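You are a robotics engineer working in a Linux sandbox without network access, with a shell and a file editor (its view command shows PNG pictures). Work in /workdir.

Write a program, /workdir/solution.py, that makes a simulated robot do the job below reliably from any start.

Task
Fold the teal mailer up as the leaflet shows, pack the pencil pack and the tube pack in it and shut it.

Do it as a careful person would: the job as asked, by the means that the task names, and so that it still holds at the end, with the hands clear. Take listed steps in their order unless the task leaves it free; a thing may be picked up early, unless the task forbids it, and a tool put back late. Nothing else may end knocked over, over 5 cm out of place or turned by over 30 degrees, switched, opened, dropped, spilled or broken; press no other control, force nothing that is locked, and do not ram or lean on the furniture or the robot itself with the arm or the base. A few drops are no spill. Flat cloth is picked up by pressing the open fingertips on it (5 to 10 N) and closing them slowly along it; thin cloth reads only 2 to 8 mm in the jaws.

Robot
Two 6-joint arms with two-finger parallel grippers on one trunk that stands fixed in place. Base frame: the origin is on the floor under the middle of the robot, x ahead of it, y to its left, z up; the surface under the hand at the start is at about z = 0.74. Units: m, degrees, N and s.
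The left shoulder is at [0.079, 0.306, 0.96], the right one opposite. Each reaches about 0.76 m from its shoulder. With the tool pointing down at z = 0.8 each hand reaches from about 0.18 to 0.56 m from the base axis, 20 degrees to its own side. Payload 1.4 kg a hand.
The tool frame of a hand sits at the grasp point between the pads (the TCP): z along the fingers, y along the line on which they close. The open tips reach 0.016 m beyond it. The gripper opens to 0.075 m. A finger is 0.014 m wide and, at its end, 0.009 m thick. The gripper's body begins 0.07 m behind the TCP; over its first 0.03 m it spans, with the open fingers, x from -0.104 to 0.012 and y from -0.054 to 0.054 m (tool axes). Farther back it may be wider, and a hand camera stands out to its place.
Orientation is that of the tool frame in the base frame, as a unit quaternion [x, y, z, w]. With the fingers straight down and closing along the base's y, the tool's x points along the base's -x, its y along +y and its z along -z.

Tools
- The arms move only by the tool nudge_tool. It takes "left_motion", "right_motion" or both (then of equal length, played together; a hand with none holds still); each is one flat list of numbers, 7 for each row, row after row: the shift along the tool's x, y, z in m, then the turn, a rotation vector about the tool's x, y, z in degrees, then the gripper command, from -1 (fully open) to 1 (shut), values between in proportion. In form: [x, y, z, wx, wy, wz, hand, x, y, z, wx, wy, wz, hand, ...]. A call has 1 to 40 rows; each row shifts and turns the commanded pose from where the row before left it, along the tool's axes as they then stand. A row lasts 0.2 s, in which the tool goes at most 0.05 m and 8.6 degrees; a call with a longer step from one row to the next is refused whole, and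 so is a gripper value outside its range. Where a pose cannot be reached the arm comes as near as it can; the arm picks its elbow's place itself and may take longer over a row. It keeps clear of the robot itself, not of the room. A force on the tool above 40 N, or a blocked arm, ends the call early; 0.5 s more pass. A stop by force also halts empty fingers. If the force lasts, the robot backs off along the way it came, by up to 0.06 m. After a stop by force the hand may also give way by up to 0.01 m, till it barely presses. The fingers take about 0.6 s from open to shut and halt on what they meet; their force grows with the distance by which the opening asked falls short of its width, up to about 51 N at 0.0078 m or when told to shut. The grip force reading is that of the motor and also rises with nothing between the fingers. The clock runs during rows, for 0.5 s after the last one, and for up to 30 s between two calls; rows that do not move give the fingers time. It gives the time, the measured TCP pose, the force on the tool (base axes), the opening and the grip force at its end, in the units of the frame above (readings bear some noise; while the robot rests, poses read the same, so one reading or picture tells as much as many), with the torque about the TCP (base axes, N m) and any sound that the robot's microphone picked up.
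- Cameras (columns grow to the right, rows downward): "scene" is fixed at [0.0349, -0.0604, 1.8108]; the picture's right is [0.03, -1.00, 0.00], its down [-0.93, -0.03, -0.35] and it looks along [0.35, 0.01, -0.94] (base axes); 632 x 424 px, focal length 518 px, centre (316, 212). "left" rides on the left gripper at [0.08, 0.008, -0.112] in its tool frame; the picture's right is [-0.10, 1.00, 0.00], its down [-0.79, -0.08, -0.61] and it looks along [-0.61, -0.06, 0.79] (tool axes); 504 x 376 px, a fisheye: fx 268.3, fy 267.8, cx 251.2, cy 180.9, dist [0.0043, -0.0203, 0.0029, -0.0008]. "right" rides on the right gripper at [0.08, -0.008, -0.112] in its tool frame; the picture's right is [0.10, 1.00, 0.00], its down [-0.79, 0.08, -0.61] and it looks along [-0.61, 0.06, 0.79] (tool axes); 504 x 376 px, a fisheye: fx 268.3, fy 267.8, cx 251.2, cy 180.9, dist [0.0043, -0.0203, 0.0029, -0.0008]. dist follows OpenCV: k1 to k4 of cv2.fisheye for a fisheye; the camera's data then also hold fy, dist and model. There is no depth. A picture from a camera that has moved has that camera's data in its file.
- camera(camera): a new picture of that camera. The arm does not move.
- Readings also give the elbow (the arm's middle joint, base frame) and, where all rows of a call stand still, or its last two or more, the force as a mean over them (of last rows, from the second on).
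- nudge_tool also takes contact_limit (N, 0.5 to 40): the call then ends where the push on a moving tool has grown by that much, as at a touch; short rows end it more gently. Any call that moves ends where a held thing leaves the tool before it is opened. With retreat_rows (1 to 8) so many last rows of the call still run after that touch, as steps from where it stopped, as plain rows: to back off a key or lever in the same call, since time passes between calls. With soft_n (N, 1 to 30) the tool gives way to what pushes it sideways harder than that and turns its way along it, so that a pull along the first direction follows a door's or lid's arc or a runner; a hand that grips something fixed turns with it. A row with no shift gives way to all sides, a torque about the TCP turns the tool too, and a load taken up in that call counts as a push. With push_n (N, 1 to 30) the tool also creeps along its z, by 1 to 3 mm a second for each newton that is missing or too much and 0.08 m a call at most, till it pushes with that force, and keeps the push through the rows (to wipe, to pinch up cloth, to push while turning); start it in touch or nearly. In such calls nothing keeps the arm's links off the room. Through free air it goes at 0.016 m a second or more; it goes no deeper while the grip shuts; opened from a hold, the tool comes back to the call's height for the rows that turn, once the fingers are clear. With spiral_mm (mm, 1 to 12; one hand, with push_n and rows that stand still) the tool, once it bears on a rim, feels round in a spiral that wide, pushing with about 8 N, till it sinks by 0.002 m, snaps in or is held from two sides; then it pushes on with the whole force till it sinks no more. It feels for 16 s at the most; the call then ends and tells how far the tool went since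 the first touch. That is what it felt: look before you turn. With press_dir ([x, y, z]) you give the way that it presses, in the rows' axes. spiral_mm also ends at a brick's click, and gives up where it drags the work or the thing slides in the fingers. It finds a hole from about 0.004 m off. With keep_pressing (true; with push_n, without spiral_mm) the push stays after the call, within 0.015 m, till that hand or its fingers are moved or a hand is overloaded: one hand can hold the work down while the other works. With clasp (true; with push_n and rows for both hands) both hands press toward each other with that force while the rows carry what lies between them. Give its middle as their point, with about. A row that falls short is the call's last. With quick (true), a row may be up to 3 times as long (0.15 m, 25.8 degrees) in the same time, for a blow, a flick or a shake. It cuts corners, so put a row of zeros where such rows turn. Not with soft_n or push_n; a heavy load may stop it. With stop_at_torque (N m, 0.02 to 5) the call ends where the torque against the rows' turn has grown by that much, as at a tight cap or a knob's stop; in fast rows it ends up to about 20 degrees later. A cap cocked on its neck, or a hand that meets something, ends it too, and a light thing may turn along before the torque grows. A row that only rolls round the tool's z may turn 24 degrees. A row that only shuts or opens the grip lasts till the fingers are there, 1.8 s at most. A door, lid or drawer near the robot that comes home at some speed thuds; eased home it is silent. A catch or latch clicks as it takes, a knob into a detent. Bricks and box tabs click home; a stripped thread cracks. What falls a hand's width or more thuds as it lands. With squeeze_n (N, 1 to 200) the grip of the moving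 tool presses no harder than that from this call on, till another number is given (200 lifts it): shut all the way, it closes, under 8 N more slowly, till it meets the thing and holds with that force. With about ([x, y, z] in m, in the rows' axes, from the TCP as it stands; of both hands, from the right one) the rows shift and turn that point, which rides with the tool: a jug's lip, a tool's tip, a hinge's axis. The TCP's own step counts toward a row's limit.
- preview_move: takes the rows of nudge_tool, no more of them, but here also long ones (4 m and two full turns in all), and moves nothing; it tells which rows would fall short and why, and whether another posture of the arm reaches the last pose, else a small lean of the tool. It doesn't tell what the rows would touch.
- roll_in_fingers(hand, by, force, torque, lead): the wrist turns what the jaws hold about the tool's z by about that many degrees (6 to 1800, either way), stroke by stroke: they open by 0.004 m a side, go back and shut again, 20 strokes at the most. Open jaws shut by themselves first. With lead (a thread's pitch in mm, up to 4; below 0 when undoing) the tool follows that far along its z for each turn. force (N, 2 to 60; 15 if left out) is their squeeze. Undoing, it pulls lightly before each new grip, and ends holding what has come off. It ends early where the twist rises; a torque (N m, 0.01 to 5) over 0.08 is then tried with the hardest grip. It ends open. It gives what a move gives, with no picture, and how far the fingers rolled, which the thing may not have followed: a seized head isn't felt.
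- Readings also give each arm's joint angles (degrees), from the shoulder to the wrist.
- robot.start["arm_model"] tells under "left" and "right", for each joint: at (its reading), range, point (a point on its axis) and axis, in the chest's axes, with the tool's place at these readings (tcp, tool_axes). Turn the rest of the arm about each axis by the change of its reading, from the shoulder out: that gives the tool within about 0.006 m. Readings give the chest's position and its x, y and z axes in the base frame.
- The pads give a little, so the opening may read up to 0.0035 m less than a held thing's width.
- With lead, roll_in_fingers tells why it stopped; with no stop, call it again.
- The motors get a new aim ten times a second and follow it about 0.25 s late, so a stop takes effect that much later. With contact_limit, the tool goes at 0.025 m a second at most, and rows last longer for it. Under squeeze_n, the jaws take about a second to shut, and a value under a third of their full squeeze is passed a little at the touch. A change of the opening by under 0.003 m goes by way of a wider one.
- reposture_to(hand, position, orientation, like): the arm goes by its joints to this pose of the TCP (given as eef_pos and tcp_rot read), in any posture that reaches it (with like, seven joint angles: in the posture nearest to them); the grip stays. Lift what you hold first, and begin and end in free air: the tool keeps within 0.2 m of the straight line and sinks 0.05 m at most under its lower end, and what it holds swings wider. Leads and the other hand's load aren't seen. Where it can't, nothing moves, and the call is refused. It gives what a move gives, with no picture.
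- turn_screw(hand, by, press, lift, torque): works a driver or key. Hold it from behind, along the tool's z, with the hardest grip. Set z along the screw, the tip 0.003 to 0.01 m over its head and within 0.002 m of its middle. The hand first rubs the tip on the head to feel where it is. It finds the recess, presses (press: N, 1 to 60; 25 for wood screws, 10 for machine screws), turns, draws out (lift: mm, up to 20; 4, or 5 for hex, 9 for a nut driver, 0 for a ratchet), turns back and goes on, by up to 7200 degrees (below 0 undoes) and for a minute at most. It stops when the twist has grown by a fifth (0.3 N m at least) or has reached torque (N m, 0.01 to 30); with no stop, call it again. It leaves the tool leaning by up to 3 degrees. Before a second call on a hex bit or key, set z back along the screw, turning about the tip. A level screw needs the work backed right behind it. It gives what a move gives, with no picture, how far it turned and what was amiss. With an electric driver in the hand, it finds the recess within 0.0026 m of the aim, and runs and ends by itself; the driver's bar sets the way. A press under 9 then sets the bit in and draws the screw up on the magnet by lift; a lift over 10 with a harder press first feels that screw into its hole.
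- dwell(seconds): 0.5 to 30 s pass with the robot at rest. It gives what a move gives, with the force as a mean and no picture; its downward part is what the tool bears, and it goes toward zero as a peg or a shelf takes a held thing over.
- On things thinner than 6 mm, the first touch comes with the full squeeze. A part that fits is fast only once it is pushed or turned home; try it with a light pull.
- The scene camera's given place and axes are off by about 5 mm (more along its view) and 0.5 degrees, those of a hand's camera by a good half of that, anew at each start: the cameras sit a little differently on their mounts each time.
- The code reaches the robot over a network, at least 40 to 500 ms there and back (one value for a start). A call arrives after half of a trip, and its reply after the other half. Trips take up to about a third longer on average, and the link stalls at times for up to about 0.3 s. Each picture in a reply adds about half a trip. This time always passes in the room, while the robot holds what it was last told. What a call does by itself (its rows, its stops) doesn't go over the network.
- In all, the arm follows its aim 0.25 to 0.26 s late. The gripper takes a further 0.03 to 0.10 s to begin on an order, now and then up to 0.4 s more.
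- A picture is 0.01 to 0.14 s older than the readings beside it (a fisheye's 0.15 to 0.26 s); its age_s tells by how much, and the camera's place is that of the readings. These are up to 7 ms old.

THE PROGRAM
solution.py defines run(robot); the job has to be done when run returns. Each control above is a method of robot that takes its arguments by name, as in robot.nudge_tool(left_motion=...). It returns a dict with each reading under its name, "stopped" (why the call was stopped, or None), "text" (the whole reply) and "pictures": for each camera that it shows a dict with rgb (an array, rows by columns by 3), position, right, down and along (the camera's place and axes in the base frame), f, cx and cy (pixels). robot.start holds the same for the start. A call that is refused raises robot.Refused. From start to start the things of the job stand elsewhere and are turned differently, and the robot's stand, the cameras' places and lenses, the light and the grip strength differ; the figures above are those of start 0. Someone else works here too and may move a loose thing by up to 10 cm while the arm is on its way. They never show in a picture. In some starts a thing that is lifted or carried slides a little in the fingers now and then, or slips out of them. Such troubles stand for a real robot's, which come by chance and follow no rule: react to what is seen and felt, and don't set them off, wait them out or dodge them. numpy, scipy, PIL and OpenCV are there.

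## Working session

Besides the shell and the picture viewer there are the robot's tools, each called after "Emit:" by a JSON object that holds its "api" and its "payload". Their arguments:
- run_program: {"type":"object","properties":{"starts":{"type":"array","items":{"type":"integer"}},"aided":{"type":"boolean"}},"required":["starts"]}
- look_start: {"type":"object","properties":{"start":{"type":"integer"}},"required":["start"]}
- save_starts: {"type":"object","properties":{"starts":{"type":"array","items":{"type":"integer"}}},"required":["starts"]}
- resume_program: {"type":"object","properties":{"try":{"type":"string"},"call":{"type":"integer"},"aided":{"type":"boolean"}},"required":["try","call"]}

Start 0 reads:
time: 0.0
left_eef_pos: [0.3016, 0.3904, 0.9533]
left_tcp_rot: [-0.003, 1.0, 0.001, -0.005]
left_force: [0.4, -0.6, 0.3]
left_ft_torque: [0.01, 0.03, 0.0]
left_gripper_width: 0.0746
left_gripper_force: 0.0
left_joint angles: [-17.5, 6.9, 0.0, 103.5, 70.2, 90.2, -17.1]
left_elbow: [0.1104, 0.3145, 1.2229]
right_eef_pos: [0.247, -0.6028, 0.9544]
right_tcp_rot: [0.002, 1.0, -0.01, 0.006]
right_force: [0.0, 0.4, 0.5]
right_ft_torque: [0.01, -0.05, 0.0]
right_gripper_width: 0.0753
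right_gripper_force: 0.0
right_joint angles: [-52.7, 23.1, 0.0, 82.4, 73.3, 90.1, -52.5]
right_elbow: [0.1334, -0.398, 1.2043]
chest position: [-0.0001, 0.0001, 0.96]
chest axes: [[1.0, 0.0, 0.0], [0.0, 1.0, 0.0], [0.0, 0.0, 1.0]]
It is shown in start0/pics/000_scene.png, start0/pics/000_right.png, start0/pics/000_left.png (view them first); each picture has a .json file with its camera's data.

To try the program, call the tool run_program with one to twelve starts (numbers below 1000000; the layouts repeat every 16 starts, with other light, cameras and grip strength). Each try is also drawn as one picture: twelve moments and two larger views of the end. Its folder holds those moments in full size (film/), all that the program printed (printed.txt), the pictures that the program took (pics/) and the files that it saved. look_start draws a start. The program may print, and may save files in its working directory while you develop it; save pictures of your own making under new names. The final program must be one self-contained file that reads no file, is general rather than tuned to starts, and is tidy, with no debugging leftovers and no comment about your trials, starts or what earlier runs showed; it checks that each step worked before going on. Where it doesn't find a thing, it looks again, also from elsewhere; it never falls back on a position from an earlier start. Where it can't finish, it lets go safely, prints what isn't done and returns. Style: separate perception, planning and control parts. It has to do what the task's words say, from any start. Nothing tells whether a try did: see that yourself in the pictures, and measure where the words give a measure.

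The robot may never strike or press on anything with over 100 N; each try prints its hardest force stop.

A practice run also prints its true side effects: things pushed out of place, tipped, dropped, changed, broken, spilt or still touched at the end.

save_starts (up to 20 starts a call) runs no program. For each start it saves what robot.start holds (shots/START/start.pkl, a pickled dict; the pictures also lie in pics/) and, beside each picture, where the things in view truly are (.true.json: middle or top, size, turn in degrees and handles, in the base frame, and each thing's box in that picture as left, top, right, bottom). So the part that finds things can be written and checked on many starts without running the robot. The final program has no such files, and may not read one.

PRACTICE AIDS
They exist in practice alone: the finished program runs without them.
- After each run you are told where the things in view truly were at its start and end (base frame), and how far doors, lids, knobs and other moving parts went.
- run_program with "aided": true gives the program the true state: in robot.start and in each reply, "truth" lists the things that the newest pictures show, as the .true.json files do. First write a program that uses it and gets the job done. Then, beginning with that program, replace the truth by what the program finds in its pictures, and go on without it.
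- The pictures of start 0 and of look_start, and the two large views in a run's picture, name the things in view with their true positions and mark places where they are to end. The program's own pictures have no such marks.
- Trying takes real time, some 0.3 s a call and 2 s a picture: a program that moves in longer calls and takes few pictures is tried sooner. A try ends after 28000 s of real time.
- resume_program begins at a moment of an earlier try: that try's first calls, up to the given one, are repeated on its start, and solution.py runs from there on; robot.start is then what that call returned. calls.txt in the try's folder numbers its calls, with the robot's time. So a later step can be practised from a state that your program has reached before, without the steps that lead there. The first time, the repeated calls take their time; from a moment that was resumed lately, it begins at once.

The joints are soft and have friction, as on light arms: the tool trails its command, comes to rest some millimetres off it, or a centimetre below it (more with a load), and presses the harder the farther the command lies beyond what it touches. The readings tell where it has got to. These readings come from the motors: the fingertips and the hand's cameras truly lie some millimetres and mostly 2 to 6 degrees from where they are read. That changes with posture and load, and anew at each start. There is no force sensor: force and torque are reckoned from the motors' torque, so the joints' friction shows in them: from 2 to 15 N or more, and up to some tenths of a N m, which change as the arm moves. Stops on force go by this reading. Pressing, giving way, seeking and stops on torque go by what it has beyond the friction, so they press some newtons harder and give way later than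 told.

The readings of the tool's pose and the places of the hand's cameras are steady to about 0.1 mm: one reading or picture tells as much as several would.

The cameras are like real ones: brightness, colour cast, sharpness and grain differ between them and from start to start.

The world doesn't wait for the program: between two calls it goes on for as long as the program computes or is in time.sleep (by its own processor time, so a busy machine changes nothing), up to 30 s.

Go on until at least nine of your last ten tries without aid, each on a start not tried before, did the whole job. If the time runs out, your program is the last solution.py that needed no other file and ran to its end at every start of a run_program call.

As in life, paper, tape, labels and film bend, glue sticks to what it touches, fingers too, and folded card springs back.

```bash
cd /workdir; ls -laR . | head -50; nproc; free -g; python3 -c "import numpy, scipy, cv2, PIL; print(numpy.__version__, scipy.__version__, cv2.__version__, PIL.__version__)"; python3 --version
```

```text
.:
total 16
drwxr-xr-x  4 agent agent 4096 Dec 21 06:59 .
drwxr-xr-x 22 root  root  4096 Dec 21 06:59 ..
drwxr-xr-x  2 agent agent 4096 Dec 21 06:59 pics
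drwxr-xr-x  3 agent agent 4096 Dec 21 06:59 start0

./pics:
total 8
drwxr-xr-x 2 agent agent 4096 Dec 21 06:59 .
drwxr-xr-x 4 agent agent 4096 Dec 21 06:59 ..

./start0:
total 12
drwxr-xr-x 3 agent agent 4096 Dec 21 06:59 .
drwxr-xr-x 4 agent agent 4096 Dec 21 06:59 ..
drwxr-xr-x 2 agent agent 4096 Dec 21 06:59 pics

./start0/pics:
total 848
drwxr-xr-x 2 agent agent   4096 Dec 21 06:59 .
drwxr-xr-x 3 agent agent   4096 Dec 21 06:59 ..
-rw-r--r-- 1 agent agent    276 Jan  1  1970 000_left.json
-rw-r--r-- 1 agent agent 234142 Jan  1  1970 000_left.png
-rw-r--r-- 1 agent agent    273 Jan  1  1970 000_right.json
-rw-r--r-- 1 agent agent 247809 Jan  1  1970 000_right.png
-rw-r--r-- 1 agent agent    197 Jan  1  1970 000_scene.json
-rw-r--r-- 1 agent agent 357693 Jan  1  1970 000_scene.png
2
               total        used        free      shared  buff/cache   available
Mem:               3           0           3           0           0           3
Swap:              0           0           0
2.3.5 1.16.1 4.12.0 12.3.0
Python 3.13.15
```

View /workdir/start0/pics/000_scene.png

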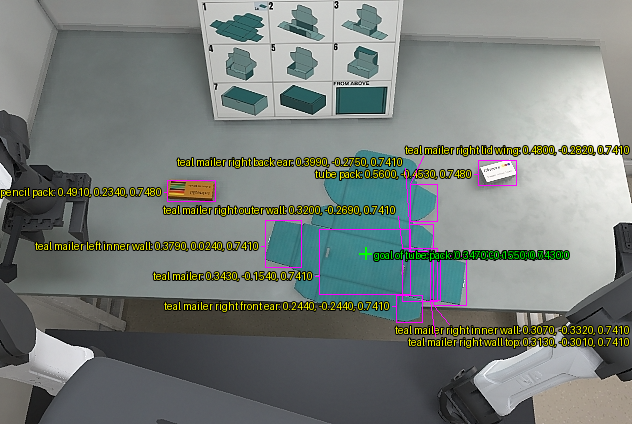

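View /workdir/start0/pics/000_right.png

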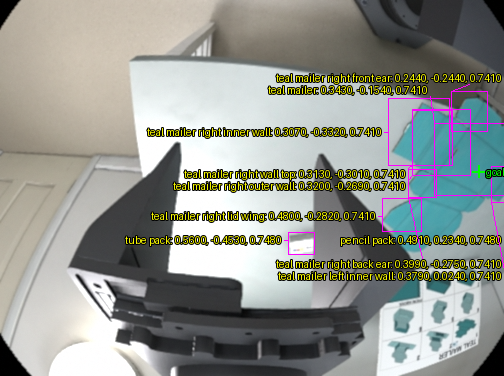

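View /workdir/start0/pics/000_left.png

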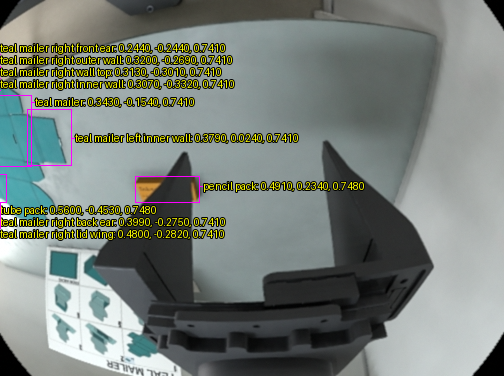

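Emit:
{"api": "save_starts", "payload": {"starts": [0,1,2,3,4,5,6,7,8,9,10,11,12,13,14,15]}}

```text
shots/0: start.pkl, pics/000_scene.true.json, pics/000_right.true.json, pics/000_left.true.json
shots/1: start.pkl, pics/000_scene.true.json, pics/000_right.true.json, pics/000_left.true.json
shots/2: start.pkl, pics/000_scene.true.json, pics/000_right.true.json, pics/000_left.true.json
shots/3: start.pkl, pics/000_scene.true.json, pics/000_right.true.json, pics/000_left.true.json
shots/4: start.pkl, pics/000_scene.true.json, pics/000_right.true.json, pics/000_left.true.json
shots/5: start.pkl, pics/000_scene.true.json, pics/000_right.true.json, pics/000_left.true.json
shots/6: start.pkl, pics/000_scene.true.json, pics/000_right.true.json, pics/000_left.true.json
shots/7: start.pkl, pics/000_scene.true.json, pics/000_right.true.json, pics/000_left.true.json
shots/8: start.pkl, pics/000_scene.true.json, pics/000_right.true.json, pics/000_left.true.json
shots/9: start.pkl, pics/000_scene.true.json, pics/000_right.true.json, pics/000_left.true.json
shots/10: start.pkl, pics/000_scene.true.json, pics/000_right.true.json, pics/000_left.true.json
shots/11: start.pkl, pics/000_scene.true.json, pics/000_right.true.json, pics/000_left.true.json
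shots/12: start.pkl, pics/000_scene.true.json, pics/000_right.true.json, pics/000_left.true.json
shots/13: start.pkl, pics/000_scene.true.json, pics/000_right.true.json, pics/000_left.true.json
shots/14: start.pkl, pics/000_scene.true.json, pics/000_right.true.json, pics/000_left.true.json
shots/15: start.pkl, pics/000_scene.true.json, pics/000_right.true.json, pics/000_left.true.json
```

```bash
cd /workdir; cat start0/pics/*.json; ls -R shots | head -30
```

```text
{"position": [0.2221, 0.3982, 1.0662], "right": [0.0897, 0.996, -0.0008], "down": [0.7934, -0.0709, 0.6046], "along": [0.6021, -0.0549, -0.7965], "f": 268.3, "cx": 251.2, "cy": 180.9, "fy": 267.8, "dist": [0.0043, -0.0203, 0.0029, -0.0008], "model": "fisheye", "age_s": 0.219}{"position": [0.165, -0.6076, 1.0649], "right": [-0.095, 0.9952, -0.021], "down": [0.779, 0.0875, 0.6209], "along": [0.6198, 0.0426, -0.7837], "f": 268.3, "cx": 251.2, "cy": 180.9, "fy": 267.8, "dist": [0.0043, -0.0203, 0.0029, -0.0008], "model": "fisheye", "age_s": 0.223}{"position": [0.0349, -0.0604, 1.8108], "right": [0.0342, -0.9994, 0.0], "down": [-0.9347, -0.032, -0.354], "along": [0.3538, 0.0121, -0.9352], "f": 518.2, "cx": 316.0, "cy": 212.0, "age_s": 0.094}shots:
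0
1
10
11
12
13
14
15
2
3
4
5
6
7
8
9

shots/0:
pics
start.pkl

shots/0/pics:
000_left.json
000_left.png
000_left.true.json
000_right.json
000_right.png
000_right.true.json
000_scene.json
```

```bash
cd /workdir; cat shots/0/pics/000_scene.true.json; echo; python3 -c "
import pickle
d=pickle.load(open('shots/0/start.pkl','rb'))
for k,v in d.items():
    if k=='pictures':
        for c,p in v.items(): print(c,{kk:(vv if kk!='rgb' else vv.shape) for kk,vv in p.items()})
    else: print(k,':',v)
"
```

```text
{"time_s": 0.0, "things": [{"name": "teal mailer", "centre": [0.343, -0.154, 0.741], "size": [0.176, 0.103, 0.003], "yaw": -101.0, "tilt": 0, "foot_top_z": [0.74, 0.743], "box": [319, 229, 410, 294]}, {"name": "pencil pack", "centre": [0.491, 0.234, 0.748], "size": [0.1, 0.04, 0.017], "yaw": 89.0, "tilt": 0, "foot_top_z": [0.74, 0.757], "box": [167, 180, 215, 201]}, {"name": "teal mailer inside", "top": [0.347, -0.155, 0.743], "size": [0.132, 0.076], "yaw": -101.0}, {"name": "tube pack", "centre": [0.56, -0.453, 0.748], "size": [0.072, 0.038, 0.017], "yaw": -72.0, "tilt": 0, "foot_top_z": [0.74, 0.757], "box": [478, 160, 516, 185]}, {"name": "teal mailer right inner wall", "centre": [0.307, -0.332, 0.741], "handles": [[0.303, -0.352, 0.741]], "moves": "turns", "axis": [-0.98, 0.2, 0.0], "pivot": [0.313, -0.304, 0.741], "now": -0.0, "shut_open": [90.0, 0.0], "box": [433, 256, 466, 305]}, {"name": "teal mailer right wall top", "centre": [0.313, -0.301, 0.741], "moves": "turns", "axis": [-0.98, 0.2, 0.0], "pivot": [0.314, -0.298, 0.741], "now": -0.0, "shut_open": [90.0, 0.0], "box": [430, 255, 440, 300]}, {"name": "teal mailer right outer wall", "centre": [0.32, -0.269, 0.741], "moves": "turns", "axis": [-0.98, 0.2, 0.0], "pivot": [0.326, -0.241, 0.741], "now": -0.0, "shut_open":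 [90.0, 0.0], "box": [402, 248, 437, 301]}, {"name": "teal mailer right front ear", "centre": [0.244, -0.244, 0.741], "handles": [[0.245, -0.261, 0.741]], "moves": "turns", "axis": [-0.98, 0.2, 0.0], "pivot": [0.247, -0.221, 0.741], "now": -0.0, "shut_open": [90.0, 0.0], "box": [396, 295, 422, 322]}, {"name": "teal mailer right back ear", "centre": [0.399, -0.275, 0.741], "handles": [[0.392, -0.291, 0.741]], "moves": "turns", "axis": [-0.98, 0.2, 0.0], "pivot": [0.406, -0.253, 0.741], "now": 0.0, "shut_open": [90.0, 0.0], "box": [409, 224, 433, 251]}, {"name": "teal mailer left inner wall", "centre": [0.379, 0.024, 0.741], "handles": [[0.383, 0.044, 0.741]], "moves": "turns", "axis": [0.98, -0.2, 0.0], "pivot": [0.373, -0.004, 0.741], "now": -0.0, "shut_open": [90.0, 0.0], "box": [265, 220, 301, 267]}, {"name": "teal mailer right lid wing", "centre": [0.48, -0.282, 0.741], "handles": [[0.486, -0.303, 0.741]], "moves": "turns", "axis": [-0.98, 0.2, 0.0], "pivot": [0.482, -0.261, 0.741], "now": 0.0, "shut_open": [90.0, 0.0], "box": [410, 184, 437, 221]}]}
stopped : None
text : time: 0.0
left_eef_pos: [0.3016, 0.3904, 0.9533]
left_tcp_rot: [-0.003, 1.0, 0.001, -0.005]
left_force: [0.4, -0.6, 0.3]
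left_ft_torque: [0.01, 0.03, 0.0]
left_gripper_width: 0.0746
left_gripper_force: 0.0
left_joint angles: [-17.5, 6.9, 0.0, 103.5, 70.2, 90.2, -17.1]
left_elbow: [0.1104, 0.3145, 1.2229]
right_eef_pos: [0.247, -0.6028, 0.9544]
right_tcp_rot: [0.002, 1.0, -0.01, 0.006]
right_force: [0.0, 0.4, 0.5]
right_ft_torque: [0.01, -0.05, 0.0]
right_gripper_width: 0.0753
right_gripper_force: 0.0
right_joint angles: [-52.7, 23.1, 0.0, 82.4, 73.3, 90.1, -52.5]
right_elbow: [0.1334, -0.398, 1.2043]
chest position: [-0.0001, 0.0001, 0.96]
chest axes: [[1.0, 0.0, 0.0], [0.0, 1.0, 0.0], [0.0, 0.0, 1.0]]
time : 0.0
left_eef_pos : [0.3016, 0.3904, 0.9533]
left_tcp_rot : [-0.003, 1.0, 0.001, -0.005]
left_force : [0.4, -0.6, 0.3]
left_ft_torque : [0.01, 0.03, 0.0]
left_gripper_width : 0.0746
left_gripper_force : 0.0
left_joint angles : [-17.5, 6.9, 0.0, 103.5, 70.2, 90.2, -17.1]
left_elbow : [0.1104, 0.3145, 1.2229]
right_eef_pos : [0.247, -0.6028, 0.9544]
right_tcp_rot : [0.002, 1.0, -0.01, 0.006]
right_force : [0.0, 0.4, 0.5]
right_ft_torque : [0.01, -0.05, 0.0]
right_gripper_width : 0.0753
right_gripper_force : 0.0
right_joint angles : [-52.7, 23.1, 0.0, 82.4, 73.3, 90.1, -52.5]
right_elbow : [0.1334, -0.398, 1.2043]
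chest position : [-0.0001, 0.0001, 0.96]
chest axes : [[1.0, 0.0, 0.0], [0.0, 1.0, 0.0], [0.0, 0.0, 1.0]]
scene {'position': array([ 0.0349, -0.0604,  1.8108]), 'right': array([ 0.0342, -0.9994,  0.    ]), 'down': array([-0.9347, -0.032 , -0.354 ]), 'along': array([ 0.3538,  0.0121, -0.9352]), 'f': 518.2, 'cx': 316.0, 'cy': 212.0, 'age_s': 0.094, 'rgb': (424, 632, 3)}
right {'position': array([ 0.165 , -0.6076,  1.0649]), 'right': array([-0.095 ,  0.9952, -0.021 ]), 'down': array([0.779 , 0.0875, 0.6209]), 'along': array([ 0.6198,  0.0426, -0.7837]), 'f': 268.3, 'cx': 251.2, 'cy': 180.9, 'fy': 267.8, 'dist': array([ 0.0043, -0.0203,  0.0029, -0.0008]), 'model': 'fisheye', 'age_s': 0.223, 'rgb': (376, 504, 3)}
left {'position': array([0.2221, 0.3982, 1.0662]), 'right': array([ 8.97e-02,  9.96e-01, -8.00e-04]), 'down': array([ 0.7934, -0.0709,  0.6046]), 'along': array([ 0.6021, -0.0549, -0.7965]), 'f': 268.3, 'cx': 251.2, 'cy': 180.9, 'fy': 267.8, 'dist': array([ 0.0043, -0.0203,  0.0029, -0.0008]), 'model': 'fisheye', 'age_s': 0.219, 'rgb': (376, 504, 3)}
arm_model : {'left': {'at': [-17.5, 6.87, 0.0, 103.48, 70.21, 90.24, -17.08], 'range': [[-148.0, 173.0], [-88.0, 118.0], [0.0, 0.0], [2.0, 175.0], [-88.0, 88.0], [2.0, 178.0], [-118.0, 118.0]], 'point': [[0.06, 0.3, -0.0409], [0.0791, 0.306, 0.0], [0.0791, 0.306, 0.0], [0.1092, 0.3155, 0.2621], [0.3482, 0.3908, 0.2332], [0.3852, 0.4025, 0.1588], [0.3471, 0.3907, 0.1239]], 'axis': [[0.0, 0.0, -1.0], [-0.3007, 0.9537, 0.0], [0.0, 0.0, 0.0], [-0.3007, 0.9537, 0.0], [-0.3007, 0.9537, 0.0], [0.9537, 0.3007, -0.0098], [0.0106, -0.001, 0.9999]], 'slides': [False, False, False, False, False, False, False], 'tcp': [0.3017, 0.3905, -0.0067], 'tool_axes': [[-0.9999, -0.0073, 0.0106], [-0.0072, 1.0, 0.0011], [-0.0106, 0.001, -0.9999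]]}, 'right': {'at': [-52.66, 23.08, 0.0, 82.38, 73.27, 90.1, -52.48], 'range': [[-148.0, 173.0], [-88.0, 118.0], [0.0, 0.0], [2.0, 175.0], [-88.0, 88.0], [2.0, 178.0], [-118.0, 118.0]], 'point': [[0.06, -0.3, -0.0409], [0.0722, -0.3159, 0.0], [0.0722, -0.3159, 0.0], [0.1349, -0.3982, 0.2429], [0.2879, -0.5986, 0.2354], [0.3128, -0.6313, 0.1623], [0.2893, -0.6006, 0.1261]], 'axis': [[0.0, 0.0, 1.0], [0.795, 0.6066, 0.0], [0.0, 0.0, 0.0], [0.795, 0.6066, 0.0], [0.795, 0.6066, 0.0], [-0.6064, 0.7948, -0.0222], [0.0121, -0.0187, -0.9998]], 'slides': [False, False, False, False, False, False, False], 'tcp': [0.2469, -0.6029, -0.0054], 'tool_axes': [[-0.9999, 0.003, -0.0122], [0.0032, 0.9998, -0.0186], [0.0121, -0.0187, -0.9998]]}}
```

```bash
cd /workdir; mkdir -p tmp; python3 -c "
from PIL import Image
ims=[Image.open(f'shots/{i}/pics/000_scene.png') for i in range(16)]
for k in range(2):
    W=Image.new('RGB',(632*3,424*3))
    for i,im in enumerate(ims[k*8:k*8+8]): W.paste(im,((i%3)*632,(i//3)*424))
    W.save(f'tmp/all{k}.png')
im=ims[0].crop((190,0,420,130)).resize((230*6,130*6),Image.LANCZOS); im.save('tmp/leaf.png')
im=ims[0].crop((250,135,490,335)).resize((240*5,200*5),Image.LANCZOS); im.save('tmp/blank.png')
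"
```

```text
(no output)
```

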